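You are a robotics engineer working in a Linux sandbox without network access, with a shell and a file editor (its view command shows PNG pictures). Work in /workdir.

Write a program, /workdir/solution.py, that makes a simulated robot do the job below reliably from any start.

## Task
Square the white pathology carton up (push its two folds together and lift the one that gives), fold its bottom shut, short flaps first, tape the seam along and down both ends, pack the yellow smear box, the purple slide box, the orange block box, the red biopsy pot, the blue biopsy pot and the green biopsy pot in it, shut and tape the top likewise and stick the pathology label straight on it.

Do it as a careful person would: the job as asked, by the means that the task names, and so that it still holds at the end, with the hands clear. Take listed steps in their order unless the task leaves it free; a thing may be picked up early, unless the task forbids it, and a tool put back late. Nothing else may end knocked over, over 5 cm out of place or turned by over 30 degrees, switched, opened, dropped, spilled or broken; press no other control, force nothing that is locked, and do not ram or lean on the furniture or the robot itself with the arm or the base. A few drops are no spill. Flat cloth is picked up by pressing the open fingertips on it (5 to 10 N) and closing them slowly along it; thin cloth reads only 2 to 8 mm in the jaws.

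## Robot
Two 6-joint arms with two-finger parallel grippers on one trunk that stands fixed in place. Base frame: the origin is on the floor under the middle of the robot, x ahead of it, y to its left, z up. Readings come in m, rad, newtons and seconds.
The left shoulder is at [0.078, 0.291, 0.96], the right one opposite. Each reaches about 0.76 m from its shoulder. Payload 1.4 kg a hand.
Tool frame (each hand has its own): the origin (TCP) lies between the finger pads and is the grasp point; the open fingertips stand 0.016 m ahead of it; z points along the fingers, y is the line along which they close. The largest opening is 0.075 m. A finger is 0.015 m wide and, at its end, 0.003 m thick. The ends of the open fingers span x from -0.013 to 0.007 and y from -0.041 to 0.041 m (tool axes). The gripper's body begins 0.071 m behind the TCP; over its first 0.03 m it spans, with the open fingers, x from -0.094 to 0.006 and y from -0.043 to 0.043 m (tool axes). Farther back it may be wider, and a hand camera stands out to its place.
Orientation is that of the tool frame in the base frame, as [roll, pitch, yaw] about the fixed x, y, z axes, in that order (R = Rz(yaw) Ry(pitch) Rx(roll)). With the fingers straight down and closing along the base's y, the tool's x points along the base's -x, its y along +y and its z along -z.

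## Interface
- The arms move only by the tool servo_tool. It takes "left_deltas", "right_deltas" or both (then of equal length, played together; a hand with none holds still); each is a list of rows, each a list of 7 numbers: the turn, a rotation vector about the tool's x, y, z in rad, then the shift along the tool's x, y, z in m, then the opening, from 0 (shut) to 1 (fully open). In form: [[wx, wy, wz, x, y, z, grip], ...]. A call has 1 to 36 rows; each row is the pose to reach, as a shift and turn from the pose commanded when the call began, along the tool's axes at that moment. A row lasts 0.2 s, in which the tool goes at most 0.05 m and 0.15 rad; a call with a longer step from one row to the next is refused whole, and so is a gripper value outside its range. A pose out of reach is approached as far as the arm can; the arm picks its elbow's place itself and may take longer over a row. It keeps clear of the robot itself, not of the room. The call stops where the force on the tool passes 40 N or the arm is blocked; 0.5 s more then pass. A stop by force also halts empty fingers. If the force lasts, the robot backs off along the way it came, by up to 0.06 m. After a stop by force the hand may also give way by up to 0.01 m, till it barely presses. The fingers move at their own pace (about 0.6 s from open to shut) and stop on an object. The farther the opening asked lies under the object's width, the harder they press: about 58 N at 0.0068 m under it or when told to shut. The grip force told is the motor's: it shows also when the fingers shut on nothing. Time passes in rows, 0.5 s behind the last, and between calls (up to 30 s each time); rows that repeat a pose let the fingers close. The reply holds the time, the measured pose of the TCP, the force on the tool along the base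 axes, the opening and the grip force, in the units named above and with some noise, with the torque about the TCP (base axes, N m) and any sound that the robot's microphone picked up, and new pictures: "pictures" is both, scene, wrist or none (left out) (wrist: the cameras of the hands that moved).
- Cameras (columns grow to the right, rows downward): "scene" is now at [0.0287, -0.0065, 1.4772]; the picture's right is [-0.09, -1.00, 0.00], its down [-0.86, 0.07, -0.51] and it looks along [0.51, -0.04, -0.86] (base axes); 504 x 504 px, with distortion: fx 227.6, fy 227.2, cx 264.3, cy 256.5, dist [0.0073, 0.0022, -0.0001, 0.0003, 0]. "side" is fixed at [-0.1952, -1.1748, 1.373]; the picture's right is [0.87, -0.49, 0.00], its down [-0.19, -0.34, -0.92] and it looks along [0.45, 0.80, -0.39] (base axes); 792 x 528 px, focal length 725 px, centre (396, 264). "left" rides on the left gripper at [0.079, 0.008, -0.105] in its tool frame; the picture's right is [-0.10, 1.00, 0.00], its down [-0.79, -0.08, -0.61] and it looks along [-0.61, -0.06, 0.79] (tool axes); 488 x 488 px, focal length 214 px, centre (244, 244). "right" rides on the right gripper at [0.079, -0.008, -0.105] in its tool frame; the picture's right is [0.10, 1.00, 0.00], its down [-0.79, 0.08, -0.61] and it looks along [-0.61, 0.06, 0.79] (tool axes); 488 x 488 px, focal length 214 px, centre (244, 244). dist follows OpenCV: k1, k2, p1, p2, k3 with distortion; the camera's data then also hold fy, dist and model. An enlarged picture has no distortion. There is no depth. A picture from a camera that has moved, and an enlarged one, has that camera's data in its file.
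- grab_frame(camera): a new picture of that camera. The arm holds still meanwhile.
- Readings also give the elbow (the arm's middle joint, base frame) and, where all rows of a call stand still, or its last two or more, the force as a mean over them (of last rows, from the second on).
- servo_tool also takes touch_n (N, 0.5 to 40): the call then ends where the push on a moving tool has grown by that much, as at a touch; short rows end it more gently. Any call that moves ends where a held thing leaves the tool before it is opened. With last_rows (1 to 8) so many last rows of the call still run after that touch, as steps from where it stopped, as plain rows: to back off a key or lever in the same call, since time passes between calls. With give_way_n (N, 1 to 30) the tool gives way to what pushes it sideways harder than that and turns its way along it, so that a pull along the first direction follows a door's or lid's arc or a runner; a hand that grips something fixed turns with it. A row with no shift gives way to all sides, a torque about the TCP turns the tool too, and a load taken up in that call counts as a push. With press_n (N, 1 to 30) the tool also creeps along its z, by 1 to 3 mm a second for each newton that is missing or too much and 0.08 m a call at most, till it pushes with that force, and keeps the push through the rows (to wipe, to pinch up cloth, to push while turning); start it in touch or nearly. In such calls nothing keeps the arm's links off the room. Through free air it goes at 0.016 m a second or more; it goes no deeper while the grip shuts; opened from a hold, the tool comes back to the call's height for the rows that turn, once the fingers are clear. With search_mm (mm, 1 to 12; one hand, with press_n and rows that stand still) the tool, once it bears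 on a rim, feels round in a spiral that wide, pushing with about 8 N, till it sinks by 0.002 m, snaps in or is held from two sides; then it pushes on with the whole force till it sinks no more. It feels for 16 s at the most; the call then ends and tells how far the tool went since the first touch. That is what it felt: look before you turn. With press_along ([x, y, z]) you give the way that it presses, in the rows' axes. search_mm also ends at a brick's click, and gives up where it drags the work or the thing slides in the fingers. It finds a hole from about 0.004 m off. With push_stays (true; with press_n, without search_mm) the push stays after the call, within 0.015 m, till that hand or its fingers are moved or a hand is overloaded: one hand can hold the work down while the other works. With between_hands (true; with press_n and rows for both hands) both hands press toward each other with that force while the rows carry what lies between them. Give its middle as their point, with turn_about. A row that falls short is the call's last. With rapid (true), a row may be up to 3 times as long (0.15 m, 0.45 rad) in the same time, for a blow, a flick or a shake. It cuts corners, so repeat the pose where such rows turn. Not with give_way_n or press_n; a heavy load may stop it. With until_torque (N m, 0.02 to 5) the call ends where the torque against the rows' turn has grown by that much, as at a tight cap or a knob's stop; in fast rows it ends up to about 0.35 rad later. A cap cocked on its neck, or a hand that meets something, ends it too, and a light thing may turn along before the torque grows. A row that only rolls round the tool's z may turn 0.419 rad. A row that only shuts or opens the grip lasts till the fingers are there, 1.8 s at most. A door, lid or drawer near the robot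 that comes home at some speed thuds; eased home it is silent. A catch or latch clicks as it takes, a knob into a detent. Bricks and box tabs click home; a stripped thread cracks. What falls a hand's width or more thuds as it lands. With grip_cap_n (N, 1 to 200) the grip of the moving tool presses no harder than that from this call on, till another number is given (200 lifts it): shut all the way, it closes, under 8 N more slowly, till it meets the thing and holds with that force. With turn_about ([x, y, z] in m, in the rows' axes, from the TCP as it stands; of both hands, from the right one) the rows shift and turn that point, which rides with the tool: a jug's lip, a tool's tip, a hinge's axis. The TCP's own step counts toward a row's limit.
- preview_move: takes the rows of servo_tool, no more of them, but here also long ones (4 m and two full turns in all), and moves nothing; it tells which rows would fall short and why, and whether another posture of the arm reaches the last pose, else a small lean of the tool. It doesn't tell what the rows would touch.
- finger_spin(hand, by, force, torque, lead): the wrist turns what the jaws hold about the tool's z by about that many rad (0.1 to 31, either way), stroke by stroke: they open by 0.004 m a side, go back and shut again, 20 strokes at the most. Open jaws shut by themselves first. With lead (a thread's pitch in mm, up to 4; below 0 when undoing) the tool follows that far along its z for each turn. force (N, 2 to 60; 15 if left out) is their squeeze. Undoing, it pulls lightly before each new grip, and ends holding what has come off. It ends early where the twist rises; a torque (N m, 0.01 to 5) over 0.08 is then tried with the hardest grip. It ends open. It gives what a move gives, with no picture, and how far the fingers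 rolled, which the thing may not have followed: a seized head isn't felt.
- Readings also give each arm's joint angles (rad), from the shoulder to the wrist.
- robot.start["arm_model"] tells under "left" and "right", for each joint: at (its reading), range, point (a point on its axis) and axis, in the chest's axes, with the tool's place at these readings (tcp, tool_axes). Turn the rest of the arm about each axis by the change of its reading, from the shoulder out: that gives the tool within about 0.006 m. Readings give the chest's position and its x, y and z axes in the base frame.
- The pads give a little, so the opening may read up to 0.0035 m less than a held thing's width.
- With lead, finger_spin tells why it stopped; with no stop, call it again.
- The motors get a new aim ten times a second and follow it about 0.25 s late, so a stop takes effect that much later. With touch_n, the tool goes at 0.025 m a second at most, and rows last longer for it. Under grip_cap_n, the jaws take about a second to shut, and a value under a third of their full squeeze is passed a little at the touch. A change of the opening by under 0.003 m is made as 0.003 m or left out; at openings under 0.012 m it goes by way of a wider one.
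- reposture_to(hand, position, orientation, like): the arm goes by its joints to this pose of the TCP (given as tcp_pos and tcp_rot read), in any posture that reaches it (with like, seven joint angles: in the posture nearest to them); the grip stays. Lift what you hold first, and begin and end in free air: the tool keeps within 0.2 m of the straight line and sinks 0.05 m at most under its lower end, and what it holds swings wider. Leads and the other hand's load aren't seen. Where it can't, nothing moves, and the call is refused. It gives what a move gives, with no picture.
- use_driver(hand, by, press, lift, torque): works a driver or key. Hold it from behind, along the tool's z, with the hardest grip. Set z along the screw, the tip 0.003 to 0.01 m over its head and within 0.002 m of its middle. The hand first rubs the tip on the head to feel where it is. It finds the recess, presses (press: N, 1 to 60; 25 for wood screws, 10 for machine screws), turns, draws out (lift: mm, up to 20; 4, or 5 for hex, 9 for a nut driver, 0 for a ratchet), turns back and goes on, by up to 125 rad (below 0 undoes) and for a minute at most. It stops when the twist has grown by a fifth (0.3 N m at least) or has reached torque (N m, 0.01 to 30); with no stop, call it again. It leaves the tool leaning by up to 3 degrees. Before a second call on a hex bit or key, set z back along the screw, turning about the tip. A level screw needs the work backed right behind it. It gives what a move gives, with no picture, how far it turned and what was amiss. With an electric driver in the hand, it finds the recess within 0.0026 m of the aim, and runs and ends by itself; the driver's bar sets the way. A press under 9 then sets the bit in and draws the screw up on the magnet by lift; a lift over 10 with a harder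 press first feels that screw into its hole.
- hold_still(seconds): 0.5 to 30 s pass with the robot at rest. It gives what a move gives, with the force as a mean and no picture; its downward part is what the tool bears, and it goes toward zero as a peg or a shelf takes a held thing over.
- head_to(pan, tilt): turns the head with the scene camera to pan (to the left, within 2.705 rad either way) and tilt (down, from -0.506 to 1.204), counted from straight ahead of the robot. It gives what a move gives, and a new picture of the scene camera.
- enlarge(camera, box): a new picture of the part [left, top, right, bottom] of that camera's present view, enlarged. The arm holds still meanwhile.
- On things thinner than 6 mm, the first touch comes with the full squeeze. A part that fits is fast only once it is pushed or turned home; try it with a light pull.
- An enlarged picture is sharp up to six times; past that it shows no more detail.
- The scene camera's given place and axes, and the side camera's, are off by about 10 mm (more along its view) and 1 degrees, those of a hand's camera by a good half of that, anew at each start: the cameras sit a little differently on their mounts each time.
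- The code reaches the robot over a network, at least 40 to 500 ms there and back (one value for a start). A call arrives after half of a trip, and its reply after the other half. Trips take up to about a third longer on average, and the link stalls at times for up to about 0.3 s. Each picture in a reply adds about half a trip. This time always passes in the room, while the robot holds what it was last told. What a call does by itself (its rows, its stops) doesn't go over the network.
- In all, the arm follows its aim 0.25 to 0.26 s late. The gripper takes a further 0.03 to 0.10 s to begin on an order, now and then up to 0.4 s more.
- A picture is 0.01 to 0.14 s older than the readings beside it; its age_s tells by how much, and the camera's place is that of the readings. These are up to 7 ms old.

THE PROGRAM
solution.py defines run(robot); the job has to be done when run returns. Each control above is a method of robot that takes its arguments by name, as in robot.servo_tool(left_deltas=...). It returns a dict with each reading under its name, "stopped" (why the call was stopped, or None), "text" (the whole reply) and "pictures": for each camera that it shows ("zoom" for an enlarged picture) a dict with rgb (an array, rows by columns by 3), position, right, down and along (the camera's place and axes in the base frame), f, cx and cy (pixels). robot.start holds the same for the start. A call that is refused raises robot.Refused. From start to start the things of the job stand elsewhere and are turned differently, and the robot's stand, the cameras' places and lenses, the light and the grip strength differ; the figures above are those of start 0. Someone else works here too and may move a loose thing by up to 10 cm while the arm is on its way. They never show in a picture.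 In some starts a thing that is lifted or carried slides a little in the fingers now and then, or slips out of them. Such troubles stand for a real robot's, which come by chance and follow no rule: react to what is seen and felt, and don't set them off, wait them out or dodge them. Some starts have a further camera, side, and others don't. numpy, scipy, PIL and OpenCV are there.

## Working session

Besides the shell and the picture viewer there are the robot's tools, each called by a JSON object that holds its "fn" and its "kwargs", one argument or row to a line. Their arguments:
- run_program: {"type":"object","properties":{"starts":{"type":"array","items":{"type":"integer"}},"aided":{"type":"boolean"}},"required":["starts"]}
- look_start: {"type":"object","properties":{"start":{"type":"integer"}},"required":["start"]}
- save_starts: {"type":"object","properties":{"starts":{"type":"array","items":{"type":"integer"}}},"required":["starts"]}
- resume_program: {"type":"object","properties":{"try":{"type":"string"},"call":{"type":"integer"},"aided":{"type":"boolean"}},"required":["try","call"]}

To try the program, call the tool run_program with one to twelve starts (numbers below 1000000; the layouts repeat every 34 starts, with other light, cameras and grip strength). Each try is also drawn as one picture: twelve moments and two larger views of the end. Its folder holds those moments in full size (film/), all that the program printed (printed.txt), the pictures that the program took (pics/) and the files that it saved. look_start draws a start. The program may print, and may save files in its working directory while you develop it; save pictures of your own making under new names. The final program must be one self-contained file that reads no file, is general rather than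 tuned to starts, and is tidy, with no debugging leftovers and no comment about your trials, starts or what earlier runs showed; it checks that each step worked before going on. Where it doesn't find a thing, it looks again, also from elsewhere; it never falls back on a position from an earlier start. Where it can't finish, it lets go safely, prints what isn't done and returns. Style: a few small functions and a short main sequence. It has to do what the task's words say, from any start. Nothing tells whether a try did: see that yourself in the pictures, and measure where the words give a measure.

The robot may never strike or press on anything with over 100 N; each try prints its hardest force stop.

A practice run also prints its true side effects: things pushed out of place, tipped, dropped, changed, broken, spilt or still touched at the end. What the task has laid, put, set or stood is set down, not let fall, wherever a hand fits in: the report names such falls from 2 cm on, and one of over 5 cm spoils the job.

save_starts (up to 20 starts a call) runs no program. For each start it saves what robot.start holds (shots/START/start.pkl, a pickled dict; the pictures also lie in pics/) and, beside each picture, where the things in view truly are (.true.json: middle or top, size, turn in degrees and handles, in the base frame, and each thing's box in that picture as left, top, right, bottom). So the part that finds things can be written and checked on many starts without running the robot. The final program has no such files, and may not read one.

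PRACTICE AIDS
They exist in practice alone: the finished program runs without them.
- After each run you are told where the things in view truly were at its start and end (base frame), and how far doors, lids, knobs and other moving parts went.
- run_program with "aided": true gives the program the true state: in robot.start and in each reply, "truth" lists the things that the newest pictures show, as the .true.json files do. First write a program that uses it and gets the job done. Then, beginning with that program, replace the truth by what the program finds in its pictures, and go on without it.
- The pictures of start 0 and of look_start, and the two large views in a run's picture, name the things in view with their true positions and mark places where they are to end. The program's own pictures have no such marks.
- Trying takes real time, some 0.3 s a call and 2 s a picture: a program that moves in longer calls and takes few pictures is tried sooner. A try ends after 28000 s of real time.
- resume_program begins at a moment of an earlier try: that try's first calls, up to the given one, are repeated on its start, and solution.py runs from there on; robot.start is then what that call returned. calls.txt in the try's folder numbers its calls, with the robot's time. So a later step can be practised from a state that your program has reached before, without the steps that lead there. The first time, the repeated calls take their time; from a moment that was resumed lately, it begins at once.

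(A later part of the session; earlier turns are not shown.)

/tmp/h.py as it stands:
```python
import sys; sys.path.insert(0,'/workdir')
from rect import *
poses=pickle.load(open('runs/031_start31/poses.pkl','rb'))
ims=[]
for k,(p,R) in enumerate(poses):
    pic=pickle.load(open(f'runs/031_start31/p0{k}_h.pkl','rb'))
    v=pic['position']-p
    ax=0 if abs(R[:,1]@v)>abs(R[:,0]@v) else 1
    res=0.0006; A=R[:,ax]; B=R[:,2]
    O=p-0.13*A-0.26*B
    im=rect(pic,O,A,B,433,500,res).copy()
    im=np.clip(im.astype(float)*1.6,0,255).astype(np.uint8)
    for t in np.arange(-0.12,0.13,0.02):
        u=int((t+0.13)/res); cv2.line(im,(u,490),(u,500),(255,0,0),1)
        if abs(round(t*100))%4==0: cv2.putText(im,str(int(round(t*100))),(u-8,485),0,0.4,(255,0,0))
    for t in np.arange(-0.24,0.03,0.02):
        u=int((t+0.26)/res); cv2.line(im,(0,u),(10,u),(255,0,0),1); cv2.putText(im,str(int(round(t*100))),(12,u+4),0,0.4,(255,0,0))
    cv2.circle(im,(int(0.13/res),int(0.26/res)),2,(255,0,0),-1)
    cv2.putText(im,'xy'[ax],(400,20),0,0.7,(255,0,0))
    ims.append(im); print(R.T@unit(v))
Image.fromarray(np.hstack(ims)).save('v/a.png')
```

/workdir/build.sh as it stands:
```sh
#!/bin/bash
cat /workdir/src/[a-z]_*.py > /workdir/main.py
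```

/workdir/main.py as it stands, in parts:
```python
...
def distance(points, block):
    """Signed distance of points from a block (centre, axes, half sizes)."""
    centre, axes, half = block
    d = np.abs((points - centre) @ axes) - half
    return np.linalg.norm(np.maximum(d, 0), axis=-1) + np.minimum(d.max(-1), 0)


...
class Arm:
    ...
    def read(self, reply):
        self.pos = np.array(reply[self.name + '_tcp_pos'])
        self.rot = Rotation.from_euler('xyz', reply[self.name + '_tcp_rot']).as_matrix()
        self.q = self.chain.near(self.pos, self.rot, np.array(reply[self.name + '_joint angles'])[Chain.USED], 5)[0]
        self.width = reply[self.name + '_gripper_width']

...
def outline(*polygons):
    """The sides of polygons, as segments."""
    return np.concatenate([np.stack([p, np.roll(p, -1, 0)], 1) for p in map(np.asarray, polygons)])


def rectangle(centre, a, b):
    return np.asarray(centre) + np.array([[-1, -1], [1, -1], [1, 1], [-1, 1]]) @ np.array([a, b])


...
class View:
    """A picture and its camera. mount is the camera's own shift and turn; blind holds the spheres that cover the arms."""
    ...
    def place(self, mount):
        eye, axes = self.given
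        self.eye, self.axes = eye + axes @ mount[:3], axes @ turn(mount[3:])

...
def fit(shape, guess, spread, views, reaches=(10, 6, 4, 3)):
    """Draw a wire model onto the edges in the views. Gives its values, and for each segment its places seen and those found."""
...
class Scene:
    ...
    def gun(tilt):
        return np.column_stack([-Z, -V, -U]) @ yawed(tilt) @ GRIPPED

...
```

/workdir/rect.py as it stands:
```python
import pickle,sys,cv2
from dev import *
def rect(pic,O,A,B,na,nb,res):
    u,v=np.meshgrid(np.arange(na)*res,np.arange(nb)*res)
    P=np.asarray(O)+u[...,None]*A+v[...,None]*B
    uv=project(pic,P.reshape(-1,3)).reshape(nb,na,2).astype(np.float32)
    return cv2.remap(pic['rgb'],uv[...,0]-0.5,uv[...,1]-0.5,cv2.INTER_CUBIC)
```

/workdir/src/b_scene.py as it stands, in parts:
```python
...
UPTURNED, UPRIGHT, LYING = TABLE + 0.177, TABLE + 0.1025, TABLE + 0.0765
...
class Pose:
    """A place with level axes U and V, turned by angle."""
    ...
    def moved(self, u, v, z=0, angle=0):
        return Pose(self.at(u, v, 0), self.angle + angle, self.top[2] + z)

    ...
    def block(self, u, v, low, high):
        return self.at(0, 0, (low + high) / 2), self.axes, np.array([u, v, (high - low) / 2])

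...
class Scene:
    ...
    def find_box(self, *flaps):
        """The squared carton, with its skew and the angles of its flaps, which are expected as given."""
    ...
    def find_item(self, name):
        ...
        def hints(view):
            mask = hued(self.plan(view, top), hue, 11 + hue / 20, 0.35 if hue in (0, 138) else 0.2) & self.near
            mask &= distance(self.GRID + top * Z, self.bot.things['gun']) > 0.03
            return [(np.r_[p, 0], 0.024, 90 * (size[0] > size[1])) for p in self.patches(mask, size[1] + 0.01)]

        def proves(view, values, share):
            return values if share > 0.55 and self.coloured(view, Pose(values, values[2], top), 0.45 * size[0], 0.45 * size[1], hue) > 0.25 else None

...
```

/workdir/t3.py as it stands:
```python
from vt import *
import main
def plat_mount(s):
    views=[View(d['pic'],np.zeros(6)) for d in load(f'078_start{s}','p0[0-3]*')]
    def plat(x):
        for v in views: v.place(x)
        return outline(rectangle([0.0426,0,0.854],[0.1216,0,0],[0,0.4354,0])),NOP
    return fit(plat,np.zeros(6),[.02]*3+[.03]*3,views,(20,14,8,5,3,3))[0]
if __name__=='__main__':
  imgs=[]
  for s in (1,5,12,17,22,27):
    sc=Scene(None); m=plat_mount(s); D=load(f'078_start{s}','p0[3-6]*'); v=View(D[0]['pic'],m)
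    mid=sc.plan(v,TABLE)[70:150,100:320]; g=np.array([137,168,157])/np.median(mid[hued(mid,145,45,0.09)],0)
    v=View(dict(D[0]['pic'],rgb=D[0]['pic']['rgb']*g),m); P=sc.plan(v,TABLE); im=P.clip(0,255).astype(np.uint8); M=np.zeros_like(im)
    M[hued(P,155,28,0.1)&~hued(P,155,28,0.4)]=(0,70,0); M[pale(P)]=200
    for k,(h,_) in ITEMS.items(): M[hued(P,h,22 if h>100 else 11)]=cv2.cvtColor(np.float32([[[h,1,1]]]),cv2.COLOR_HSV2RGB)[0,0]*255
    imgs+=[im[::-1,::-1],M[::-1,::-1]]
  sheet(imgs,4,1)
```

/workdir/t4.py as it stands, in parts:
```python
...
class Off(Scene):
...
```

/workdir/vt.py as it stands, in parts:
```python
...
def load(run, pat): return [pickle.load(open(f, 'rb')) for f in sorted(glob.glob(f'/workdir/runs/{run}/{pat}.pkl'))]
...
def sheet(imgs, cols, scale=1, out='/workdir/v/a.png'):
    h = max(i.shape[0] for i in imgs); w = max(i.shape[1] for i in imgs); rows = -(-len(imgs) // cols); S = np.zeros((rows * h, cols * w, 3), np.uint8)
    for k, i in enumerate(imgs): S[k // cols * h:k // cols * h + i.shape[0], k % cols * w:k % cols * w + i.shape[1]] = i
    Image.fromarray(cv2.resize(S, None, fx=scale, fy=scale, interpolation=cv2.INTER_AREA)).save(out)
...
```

```bash
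cd /workdir; python - <<'P'
s=open('src/b_scene.py').read()
s=s.replace("mask &= distance(self.GRID + top * Z, self.bot.things['gun']) > 0.03","mask &= distance(self.GRID + top * Z, self.gun.moved(0.09, 0.016).block(0.155, 0.063, -1, 1)) > 0.02")
s=s.replace("share > 0.55 and self.coloured","share > 0.62 and self.coloured")
open('src/b_scene.py','w').write(s)
P
./build.sh; python t4.py | tail -2
cat > t6.py <<'E'
from t4 import *
st=pickle.load(open('shots/31/start.pkl','rb'))['pictures']['scene']; K=np.array([[st['f'],0,st['cx']-.5],[0,st['fy'],st['cy']-.5],[0,0,1]])
v=View(dict(st,rgb=cv2.undistort(st['rgb'],K,np.array(st['dist']))),np.zeros(6))
def plat(x): v.place(x); return outline(rectangle([0.0426,0,0.854],[0.1216,0,0],[0,0.4354,0])),NOP
M=fit(plat,np.zeros(6),[.02]*3+[.03]*3,[v],(12,8,5,3,3))[0]
imgs=[]; rng=np.random.default_rng(0)
for run,name,exp in [('074','p04_tube',(0,0,0,0)),('074','p05_box',(0,0,0,0)),('074','p07_box',(0,0,0,50)),('074','p09_box',(0,50,0,50)),('074','p11_box',(0,80,0,80)),('074','p16_box',(40,85,0,85)),('076','p*box',(0,80,0,80)),('076','p*box',(40,85,0,85)),('076','p*box',(40,85,40,85))]:
    D=load(run+'_start31',name); d=D[0] if run=='074' else D[(exp[0]>0)+(exp[2]>0)]; T=d['truth']; sc=Off([d],M); c=T['C']; ang=c['yaw']+90
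    lying='tube' in name; P=Pose(c['centre'],ang,LYING) if lying else Pose(c['centre'],ang,UPTURNED).moved(0.0765,0)
    sc.box=P.moved(*rng.normal(0,.01,2),0,rng.normal(0,4)); t=time.time()
    try: b=sc.find_box(*exp)
    except Trouble: print(name,'FAIL',sc.log); imgs.append(sc.imgs[0]); continue
    print(name,round(time.time()-t,1),sc.log,((b.top-P.top)@P.axes*1000).round(),round(b.angle-ang),round(b.skew),b.flaps.round(),[T.get(f'C {k} bottom flap',{}).get('now') for k in ('back','left','front','right')],T.get('C left wall',{}).get('now')); imgs.append(sc.imgs[-1])
sheet(imgs,5,0.7)
E
python t6.py
```

```text
    flat [4 0] -0 lab [ 1 -1] 1 gun [1 1] 0 yel [ 0 -1] 0 pur [2 1] 0 ora [1 1] 0 red [1 0] 0 blu [1 0] 0 gre [1 0] 0
the red biopsy pot is not seen ['fla0.85', 'tap0.91', 'lab1.00', 'yel0.94', 'pur0.97', 'ora0.95', 'red0.67', 'red0.67']
p04_tube 0.5 ['car0.78', 'car0.80'] [  2. -17.   0.] 0 0 [ 1. -4. -2.  2.] [None, None, None, None] None
p05_box 0.4 ['car0.74', 'car0.90'] [ 1. -7.  0.] 0 -4 [ 3.  1. -1.  2.] [0.6, 0.0, 0.0, -0.0] 83.4
p07_box 0.4 ['car0.88', 'car0.88'] [ 1. -1.  0.] 0 -1 [ 0.  0. -1. 47.] [-1.4, 1.0, 0.0, 47.8] 88.1
p09_box 0.4 ['car0.84', 'car0.89'] [-1. -3.  0.] -1 -3 [-1. 29.  0. 47.] [-1.4, 28.4, -0.7, 47.7] 86.4
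p11_box 0.4 ['car0.84', 'car0.84'] [ 1. -2.  0.] 0 -2 [ 0. 82.  0. 75.] [-1.5, 83.1, -0.7, 75.0] 87.4
p16_box 0.4 ['car0.79', 'car0.86'] [-2.  4.  0.] 0 1 [15. 82.  3. 76.] [17.1, 83.5, 0.7, 77.6] 90.8
p*box 0.4 ['car0.91', 'car0.92'] [-2. -0.  0.] 0 -3 [-2. 82.  1. 73.] [-1.3, 83.1, -0.7, 74.6] 87.4
p*box 0.4 ['car0.81', 'car0.81'] [-2.  0.  0.] 0 -2 [41. 82.  1. 87.] [42.1, 83.5, -0.7, 88.5] 87.5
p*box 0.4 ['car0.80', 'car0.78'] [-1.  2.  0.] 0 1 [37. 83. 43. 91.] [36.4, 87.9, 42.6, 87.6] 88.3
```

View /workdir/v/a.png

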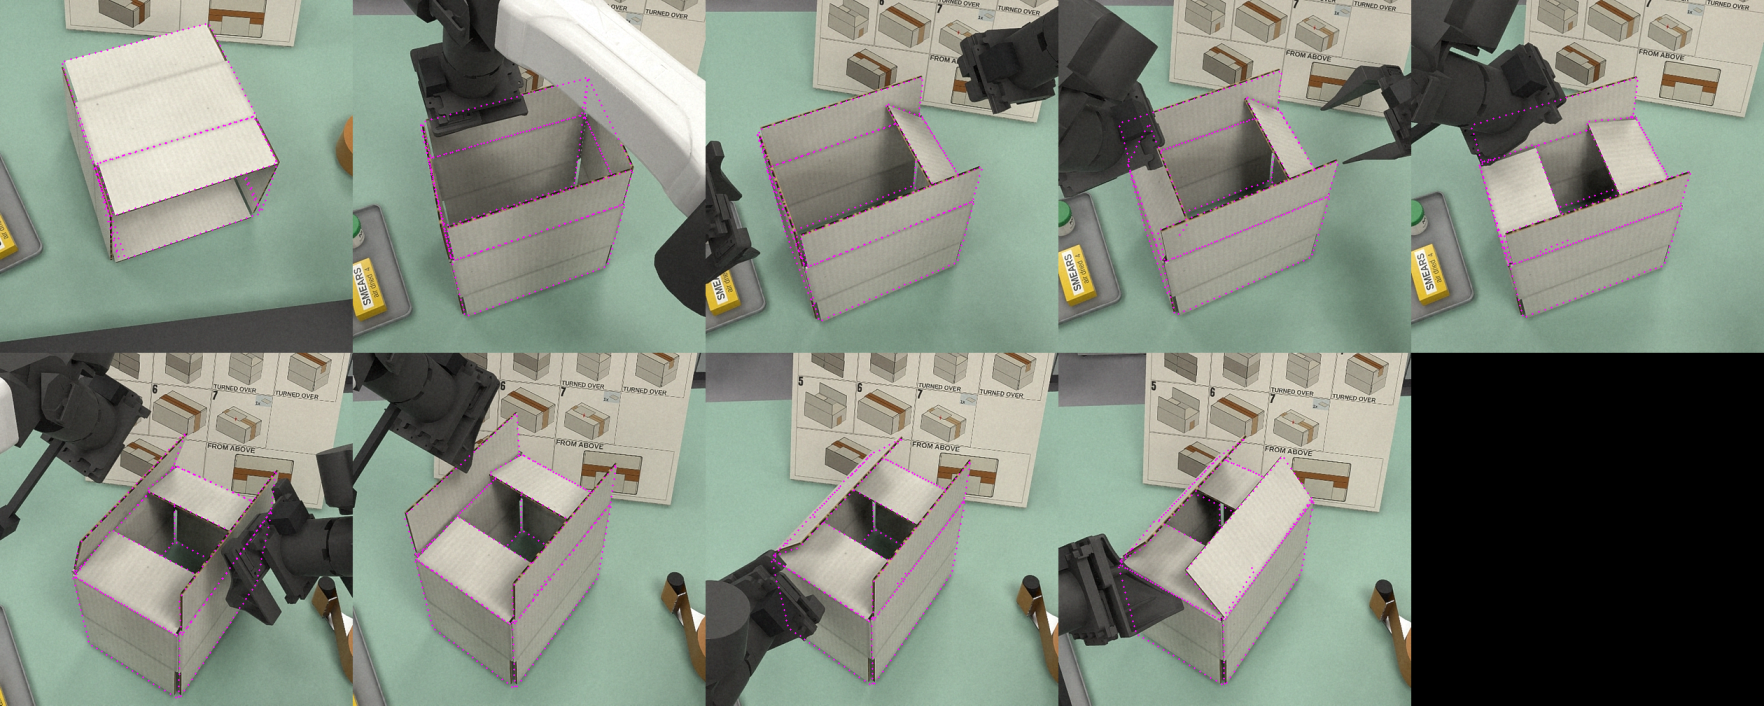

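```bash
cd /workdir; ls; ls src; wc -l src/*.py h.py
```

```text
__pycache__
body.py
build.sh
cnt
collect.py
conf.json
dev.py
dry.sh
e1.py
e2.py
e3.py
e4.py
e5.py
e6.py
go.sh
h.py
kin.py
lay.py
main.py
mot.py
off.py
pics
rect.py
resume.txt
runs
s1.py
sheet.sh
sheetn.sh
shots
solution.py
src
start0
t1.py
t2.py
t3.py
t4.py
t5.py
t6.py
tools_m.py
use.sh
v
vt.py
a_motion.py
b_eyes.py
b_scene.py
c_job.py
  374 src/a_motion.py
  146 src/b_eyes.py
  287 src/b_scene.py
  335 src/c_job.py
  143 h.py
 1285 total
```

```bash
cd /workdir; cat src/a_motion.py
```

```text
"""Squares a flat carton up, shuts and tapes its bottom, packs it, shuts and tapes its top and labels it."""
import cv2
import numpy as np
from scipy.optimize import least_squares
from scipy.spatial.transform import Rotation

HANDS = ('left', 'right')
ENDS = (('left', 1), ('right', -1))
TABLE = 0.74
Z = np.array([0., 0., 1.])
NO_PUSH = np.zeros(3)


class Trouble(Exception):
    """A step did not work."""


# ---------------------------------------------------------------- geometry

def sind(a):
    return np.sin(np.radians(a))


def cosd(a):
    return np.cos(np.radians(a))


def unit(v):
    return np.asarray(v, float) / np.linalg.norm(v)


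def bearing(v):
    return np.degrees(np.arctan2(v[1], v[0]))


def wrap(a, period=360):
    return (a + period / 2) % period - period / 2


def turn(v):
    return Rotation.from_rotvec(v).as_matrix()


def turn_of(R):
    return Rotation.from_matrix(R).as_rotvec()


def yawed(a):
    return turn(np.radians(a) * Z)


def frame(z, x):
    z = unit(z)
    x = unit(x - z * (x @ z))
    return np.column_stack([x, np.cross(z, x), z])


def lean(ahead, side, pitch, tilt=0):
    """Tool frame that points down, pitched toward ahead and tilted toward side, with its camera behind."""
    return frame(sind(pitch) * ahead + cosd(pitch) * (sind(tilt) * side - cosd(tilt) * Z), -ahead)


def beads(*segments):
    """Spheres (x, y, z, radius) along segments (start, end, radius)."""
    rows = [np.r_[p, r] for a, b, r in segments
            for p in np.linspace(a, b, 2 + int(np.linalg.norm(np.subtract(b, a)) / max(r, 0.012)))]
    return np.array(rows).reshape(-1, 4)


def distance(points, block):
    """Signed distance of points from a block (centre, axes, half sizes)."""
    centre, axes, half = block
    d = np.abs((points - centre) @ axes) - half
    return np.linalg.norm(np.maximum(d, 0), axis=-1) + np.minimum(d.max(-1), 0)


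# ---------------------------------------------------------------- arms

class Chain:
    """Kinematics of one arm."""
    USED = [0, 1, 3, 4, 5, 6]

    def __init__(self, model, chest):
        self.zero = np.array(model['at'])[self.USED]
        self.low, self.high = np.array(model['range'])[self.USED].T
        self.points = np.array(model['point'])[self.USED] + chest
        self.axes = np.array([unit(a) for a in np.array(model['axis'])[self.USED]])
        self.cross = np.array([np.cross(np.eye(3), a) for a in self.axes])
        self.tcp = np.array(model['tcp']) + chest
        self.tool = Rotation.from_matrix(np.array(model['tool_axes']).T).as_matrix()

    def links(self, q):
        """Tool place and frame, joint places and joint axes, for one posture or many."""
        d = (np.asarray(q) - self.zero)[..., None, None]
        turns = np.eye(3) + np.sin(d) * self.cross + (1 - np.cos(d)) * (self.cross @ self.cross)
        R, t = np.broadcast_to(np.eye(3), d.shape[:-3] + (3, 3)), 0
        points, axes = [], []
        for k, (p, a) in enumerate(zip(self.points, self.axes)):
            points.append(R @ p + t)
            axes.append(R @ a)
            R = R @ turns[..., k, :, :]
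            t = points[-1] - R @ p
        return R @ self.tcp + t, R @ self.tool, np.stack(points, -2), np.stack(axes, -2)

    def pose(self, q):
        return self.links(q)[:2]

    def jacobian(self, q):
        p, _, points, axes = self.links(q)
        return np.vstack([np.cross(axes, p - points).T, axes.T])

    def near(self, p, R, q, rounds=40):
        """The posture next to q that comes nearest to the pose, and by how much it misses."""
        for _ in range(rounds):
            p0, R0, points, axes = self.links(q)
            miss = np.r_[p - p0, 0.2 * turn_of(R @ R0.T)]
            if np.linalg.norm(miss) < 1e-5:
                break
            J = np.vstack([np.cross(axes, p0 - points).T, 0.2 * axes.T])
            step = J.T @ np.linalg.solve(J @ J.T + 1e-4 * np.eye(6), miss)
            q = np.clip(q + step * min(1, 0.4 / np.abs(step).max()), self.low, self.high)
        return q, np.linalg.norm(miss)

    def solve(self, p, R):
        """A posture for the pose, or None."""
        facing = np.radians(bearing(p - R @ [0.044, 0, 0.15] - self.points[0])) * self.axes[0][2]
        for roll in (0, -1.6, 1.6):
            q, miss = self.near(p, R, np.array([facing, 0.4, 1.4, 0.6, 1.57, roll]), 25)
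            if miss < 5e-4:
                return q

    def slack(self, q):
        return np.minimum(q - self.low, self.high - q).min()


class Arm:
    """One arm: where its tip is wanted, how hard it is to push, and the command that makes the soft joints do so."""
    STIFFNESS = np.array([80., 80., 80., 10., 10., 10.])
    FRICTION = np.array([0.005, 0.015, 0.016, 0.02, 0.019, 0.017])
    PALM = beads(*[((x, -0.028, -0.086), (x, 0.028, -0.086), 0.017) for x in (-0.079, -0.044, -0.009)],
                 ((-0.044, 0, -0.125), (-0.044, 0, -0.17), 0.036),
                 ((0.085, 0, -0.108), (0.085, 0, -0.108), 0.022), ((0.085, 0, -0.108), (-0.01, 0, -0.14), 0.008))
    FINGER = beads(((0.004, 0.001, 0.014), (0.002, 0.007, -0.015), 0.003), ((0.002, 0.007, -0.015), (-0.004, 0.015, -0.06), 0.009),
                   ((-0.011, 0.001, 0.014), (-0.036, 0.005, -0.017), 0.003), ((-0.036, 0.005, -0.017), (-0.083, 0.008, -0.056), 0.006),
                   ((-0.02, 0.015, -0.035), (-0.055, 0.015, -0.058), 0.01))

    def __init__(self, name, start):
        self.name = name
        self.chain = Chain(start['arm_model'][name], np.array(start['chest position']))
        self.grip = 1.0
        self.tip = np.zeros(3)
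        self.drop()
        self.read(start)
        self.restart()

    def read(self, reply):
        self.pos = np.array(reply[self.name + '_tcp_pos'])
        self.rot = Rotation.from_euler('xyz', reply[self.name + '_tcp_rot']).as_matrix()
        self.q = self.chain.near(self.pos, self.rot, np.array(reply[self.name + '_joint angles'])[Chain.USED], 5)[0]
        self.width = reply[self.name + '_gripper_width']

    def restart(self):
        self.p, self.R = self.sent = self.pos, self.rot
        self.wanted = self.asked = self.q
        self.push, self.way, self.bend = NO_PUSH, np.zeros(6), np.zeros(6)

    def take(self, weight, centre, shape):
        self.weight, self.centre, self.cargo = weight, np.asarray(centre, float), shape

    def drop(self):
        self.take(0.0, NO_PUSH, beads())

    @property
    def at(self):
        return self.pos + self.rot @ self.tip

    @property
    def goal(self):
        return self.p + self.R @ self.tip

    def error(self):
        return np.linalg.norm(self.at - self.goal) + 0.1 * np.linalg.norm(turn_of(self.rot @ self.R.T))

    def posture(self, p, R):
        return self.chain.solve(p - R @ self.tip, R)

    def command(self):
        self.asked = np.clip(self.wanted + self.way * self.FRICTION + self.bend, self.chain.low + 0.01, self.chain.high - 0.01)
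        return (*self.chain.pose(self.asked), self.grip)

    def aim(self, q, grip, push):
        self.way = np.where(np.abs(q - self.wanted) > 3e-4, np.sign(q - self.wanted), self.way)
        self.p, self.R = self.chain.pose(q)
        self.wanted, self.grip, self.push = q, grip, push
        lift = self.weight * Z
        twist = np.cross(self.R @ self.centre, lift) + np.cross(self.R @ self.tip, push)
        self.bend = self.chain.jacobian(q).T @ np.r_[push + lift, twist] / self.STIFFNESS
        return self.command()

    def reach(self, p, R, grip, push):
        q, miss = self.chain.near(p - R @ self.tip, R, self.wanted)
        if miss > 0.006:
            raise Trouble(f'the {self.name} hand cannot reach {np.round(p, 3)}')
        return self.aim(q, grip, push)

    def learn(self, normal=None):
        """Put what is left of the error down to the command; in touch with a face, take the face's place as felt."""
        if normal is not None:
            self.p = self.p + normal * ((self.at - self.goal) @ normal)
            self.wanted = self.chain.near(self.p, self.R, self.wanted)[0]
        error = self.wanted - self.q
        self.sent = self.chain.pose(self.asked - error)
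        self.way = np.where(np.abs(error) > 0.15 * self.FRICTION, np.sign(error), self.way)
        return self.command()

    def body(self, q, grip=None):
        """Centres and radii of spheres that cover the hand, its load and the arm; the upper arm's come last."""
        p, R, points, _ = self.chain.links(q)
        finger = self.FINGER + [0, 0.0375 * (self.grip if grip is None else grip), 0, 0]
        hand = np.vstack([finger, finger * [1, -1, 1, 1], self.PALM, self.cargo])
        centres, radii = [p[..., None, :] + hand[:, :3] @ np.swapaxes(R, -1, -2)], [hand[:, 3]]
        for k, count, radius in ((3, 3, 0.046), (2, 7, 0.042), (1, 6, 0.04)):
            t = np.linspace(0, 1, count)[:, None]
            centres.append(points[..., k + 1, None, :] * (1 - t) + points[..., k, None, :] * t)
            radii.append(np.full(count, radius))
        return np.concatenate(centres, -2), np.concatenate(radii)


class Bot:
    """Both arms, and the things that their free moves go round."""

    def __init__(self, robot):
        self.robot, self.last = robot, robot.start
        self.arm = {h: Arm(h, robot.start) for h in HANDS}
        level = np.eye(3)
        self.things = {'table': ([0.7, 0, TABLE - 0.1], level, [0.53, 1.2, 0.1]),
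                       'platform': ([0.03, 0, 0.8], level, [0.13, 0.435, 0.05]),
                       'mast': ([-0.02, 0, 1.2], level, [0.07, 0.07, 0.4])}

    def call(self, name, **arguments):
        reply = getattr(self.robot, name)(**arguments)
        if 'left_tcp_pos' in reply:
            self.last = reply
            for arm in self.arm.values():
                arm.read(reply)
        return reply

    def heard(self, sound):
        return any(line.startswith('heard') and sound in line for line in self.last['text'].split('\n'))

    def play(self, rows, **options):
        """Send rows of commanded poses (p, R, grip), in as many calls as they need."""
        done, total = 0, max(map(len, rows.values()))
        while done < total:
            deltas = {}
            for h, poses in rows.items():
                p0, R0 = self.arm[h].sent
                deltas[h] = np.array([[*turn_of(R0.T @ R), *(R0.T @ (p - p0)), g] for p, R, g in poses[done:done + 36]])
            n = min(1 + np.argmax(np.r_[np.linalg.norm(d[:-1, :3], axis=1) > 1.8, True]) for d in deltas.values())
            reply = self.call('servo_tool', rapid=True, **{h + '_deltas': d[:n].tolist() for h, d in deltas.items()}, **options)
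            done += n
            for h in rows:
                self.arm[h].sent = rows[h][done - 1][:2]
                if reply['stopped']:
                    self.arm[h].restart()
            if reply['stopped']:
                return False
        return True

    def move(self, paths, speed=0.15, spin=0.6, rest=1, **options):
        """paths: hand -> waypoints (p, R, grip, push), None or left out for unchanged, passed in step by the hands."""
        rows = {h: [] for h in paths}
        for k in range(max(map(len, paths.values()))):
            legs, n = {}, 1
            for h, way in paths.items():
                arm = self.arm[h]
                now = (arm.goal, arm.R, arm.grip, arm.push)
                p, R, grip, push = [a if b is None else b for a, b in zip(now, (*way[min(k, len(way) - 1)], None, None, None))]
                legs[h] = now, p - now[0], turn_of(arm.R.T @ R), grip, push - arm.push
                n = max(n, *(np.linalg.norm(legs[h][i]) / most for i, most in ((1, 0.2 * speed), (2, 0.2 * spin), (4, 2))))
            n = int(np.ceil(n - 1e-6))
            for h, (now, shift, twist, grip, more) in legs.items():
                rows[h] += [self.arm[h].reach(now[0] + shift * t, now[1] @ turn(twist * t), grip, now[3] + more * t)
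                            for t in np.arange(1, n + 1) / n]
        return self.play({h: r + r[-1:] * rest for h, r in rows.items()}, **options)

    def go(self, h, p=None, R=None, grip=None, push=None, **options):
        return self.move({h: [(p, R, grip, push)]}, **options)

    def both(self, steps, **options):
        return self.move({h: [step[h] for step in steps] for h in HANDS}, **options)

    def settle(self, *hands, within=0.002, tries=2):
        for _ in range(tries):
            off = [h for h in hands or HANDS if self.arm[h].error() > within]
            if off:
                self.play({h: [self.arm[h].learn()] * 2 for h in off})

    def track(self, steps, speed=0.05, within=0.004, most=8):
        """Pass the steps one by one; what a tip falls short by is added to its push, up to most newtons."""
        extra = {h: NO_PUSH for h in steps[0]}
        for step in steps:
            for _ in range(3):
                self.move({h: [(p, R, g, push + extra[h])] for h, (p, R, g, push) in step.items()}, speed=speed, rest=0)
                short = {h: self.arm[h].goal - self.arm[h].at for h in step}
                for h in step:
                    more = extra[h] + 180 * short[h]
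                    extra[h] = more * most / max(np.linalg.norm(more), most)
                if max(map(np.linalg.norm, short.values())) < within:
                    break

    def clearance(self, h, q, grip=None, but=()):
        """The least gap between an arm in these postures and the things, the other arm and its own shoulder."""
        arm, other = self.arm[h], self.arm[HANDS[h == 'left']]
        centres, radii = arm.body(q, grip)
        gaps = [(distance(centres, block) - radii)[..., :-6].min(-1) for name, block in self.things.items() if name not in but]
        for mine, places, sizes in ((slice(None), *other.body(other.wanted)),
                                    (slice(-16), arm.chain.points[1] - np.outer([0, 0.05, 0.1], Z), 0.035)):
            squares = (centres[..., mine, :] ** 2).sum(-1)[..., None] + (places ** 2).sum(-1) - 2 * centres[..., mine, :] @ places.T
            gaps.append((np.sqrt(np.abs(squares)) - radii[mine, None] - sizes).min((-1, -2)) - 0.015)
        return np.min(gaps, axis=0)

    def route(self, h, goal, grip, but):
        """Postures from the present one to the goal, by way of others where the straight way is not clear."""
        arm, chance = self.arm[h], np.random.default_rng(0)
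        ends = np.array([arm.wanted, goal])
        room = self.clearance(h, ends, grip, but)

        def laid_out(corners):
            return np.vstack([np.linspace(a, b, 2 + int(np.abs(b - a).max() / 0.04))[1:] for a, b in zip(corners, corners[1:])])

        def lack(way):
            needed = np.min([np.abs(way - q).max(1) * 0.08 + r - 0.006 for q, r in zip(ends, room)], axis=0)
            return (np.minimum(needed, 0.03) - self.clearance(h, way, grip, but)).clip(0).sum() * 50

        corners = np.linspace(*ends, 4)
        least = lack(laid_out(corners))
        for _ in range(400):
            if least == 0:
                return laid_out(corners)
            trial = corners.copy()
            trial[1:3] += chance.normal(0, chance.choice([0.08, 0.25]), 6) * chance.choice([[1, 0], [0, 1], [1, 1]])[:, None]
            trial[1:3] = np.clip(trial[1:3], arm.chain.low + 0.08, arm.chain.high - 0.08)
            cost = lack(laid_out(trial))
            if cost < least:
                corners, least = trial, cost
        raise Trouble(f'the {h} hand finds no free way')

    def travel(self, h, p, R, grip=None, speed=0.35, but=()):
        """Move a hand's tip through free air to a pose."""
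        arm = self.arm[h]
        grip = arm.grip if grip is None else grip
        goal = arm.posture(p, R)
        if goal is None:
            raise Trouble(f'the {h} hand cannot reach {np.round(p, 3)}')
        way = np.vstack([arm.wanted, self.route(h, goal, max(grip, arm.grip), but)])
        places, frames = arm.chain.pose(way)
        twists = Rotation.from_matrix(frames[1:] @ frames[:-1].transpose(0, 2, 1)).magnitude()
        lengths = np.max([np.linalg.norm(np.diff(places, axis=0), axis=1), 0.28 * twists, 0.28 * np.abs(np.diff(way, axis=0)).max(1)], axis=0)
        along = np.r_[0, np.cumsum(lengths + 1e-6)]
        n = 2 + int(1.3 * along[-1] / (0.2 * speed))
        t = np.arange(1, n + 1) / n
        marks = along[-1] * (0.5 * t + 0.25 * (1 - np.cos(np.pi * t)))
        rows = [arm.aim(q, grip, NO_PUSH) for q in np.column_stack([np.interp(marks, along, joint) for joint in way.T])]
        if not self.play({h: rows + rows[-1:]}):
            raise Trouble(f'the {h} hand was stopped on its way')

    def park(self, *hands):
        """Put hands aside, out of the head camera's view of the table."""
        for h, side in ENDS:
            if h in (hands or HANDS):
                self.arm[h].tip = np.zeros(3)
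                out = yawed(55 * side)
                self.travel(h, np.array([0.25, 0.57 * side, 1.0]), lean(out[:, 0], out[:, 1], 15))
```

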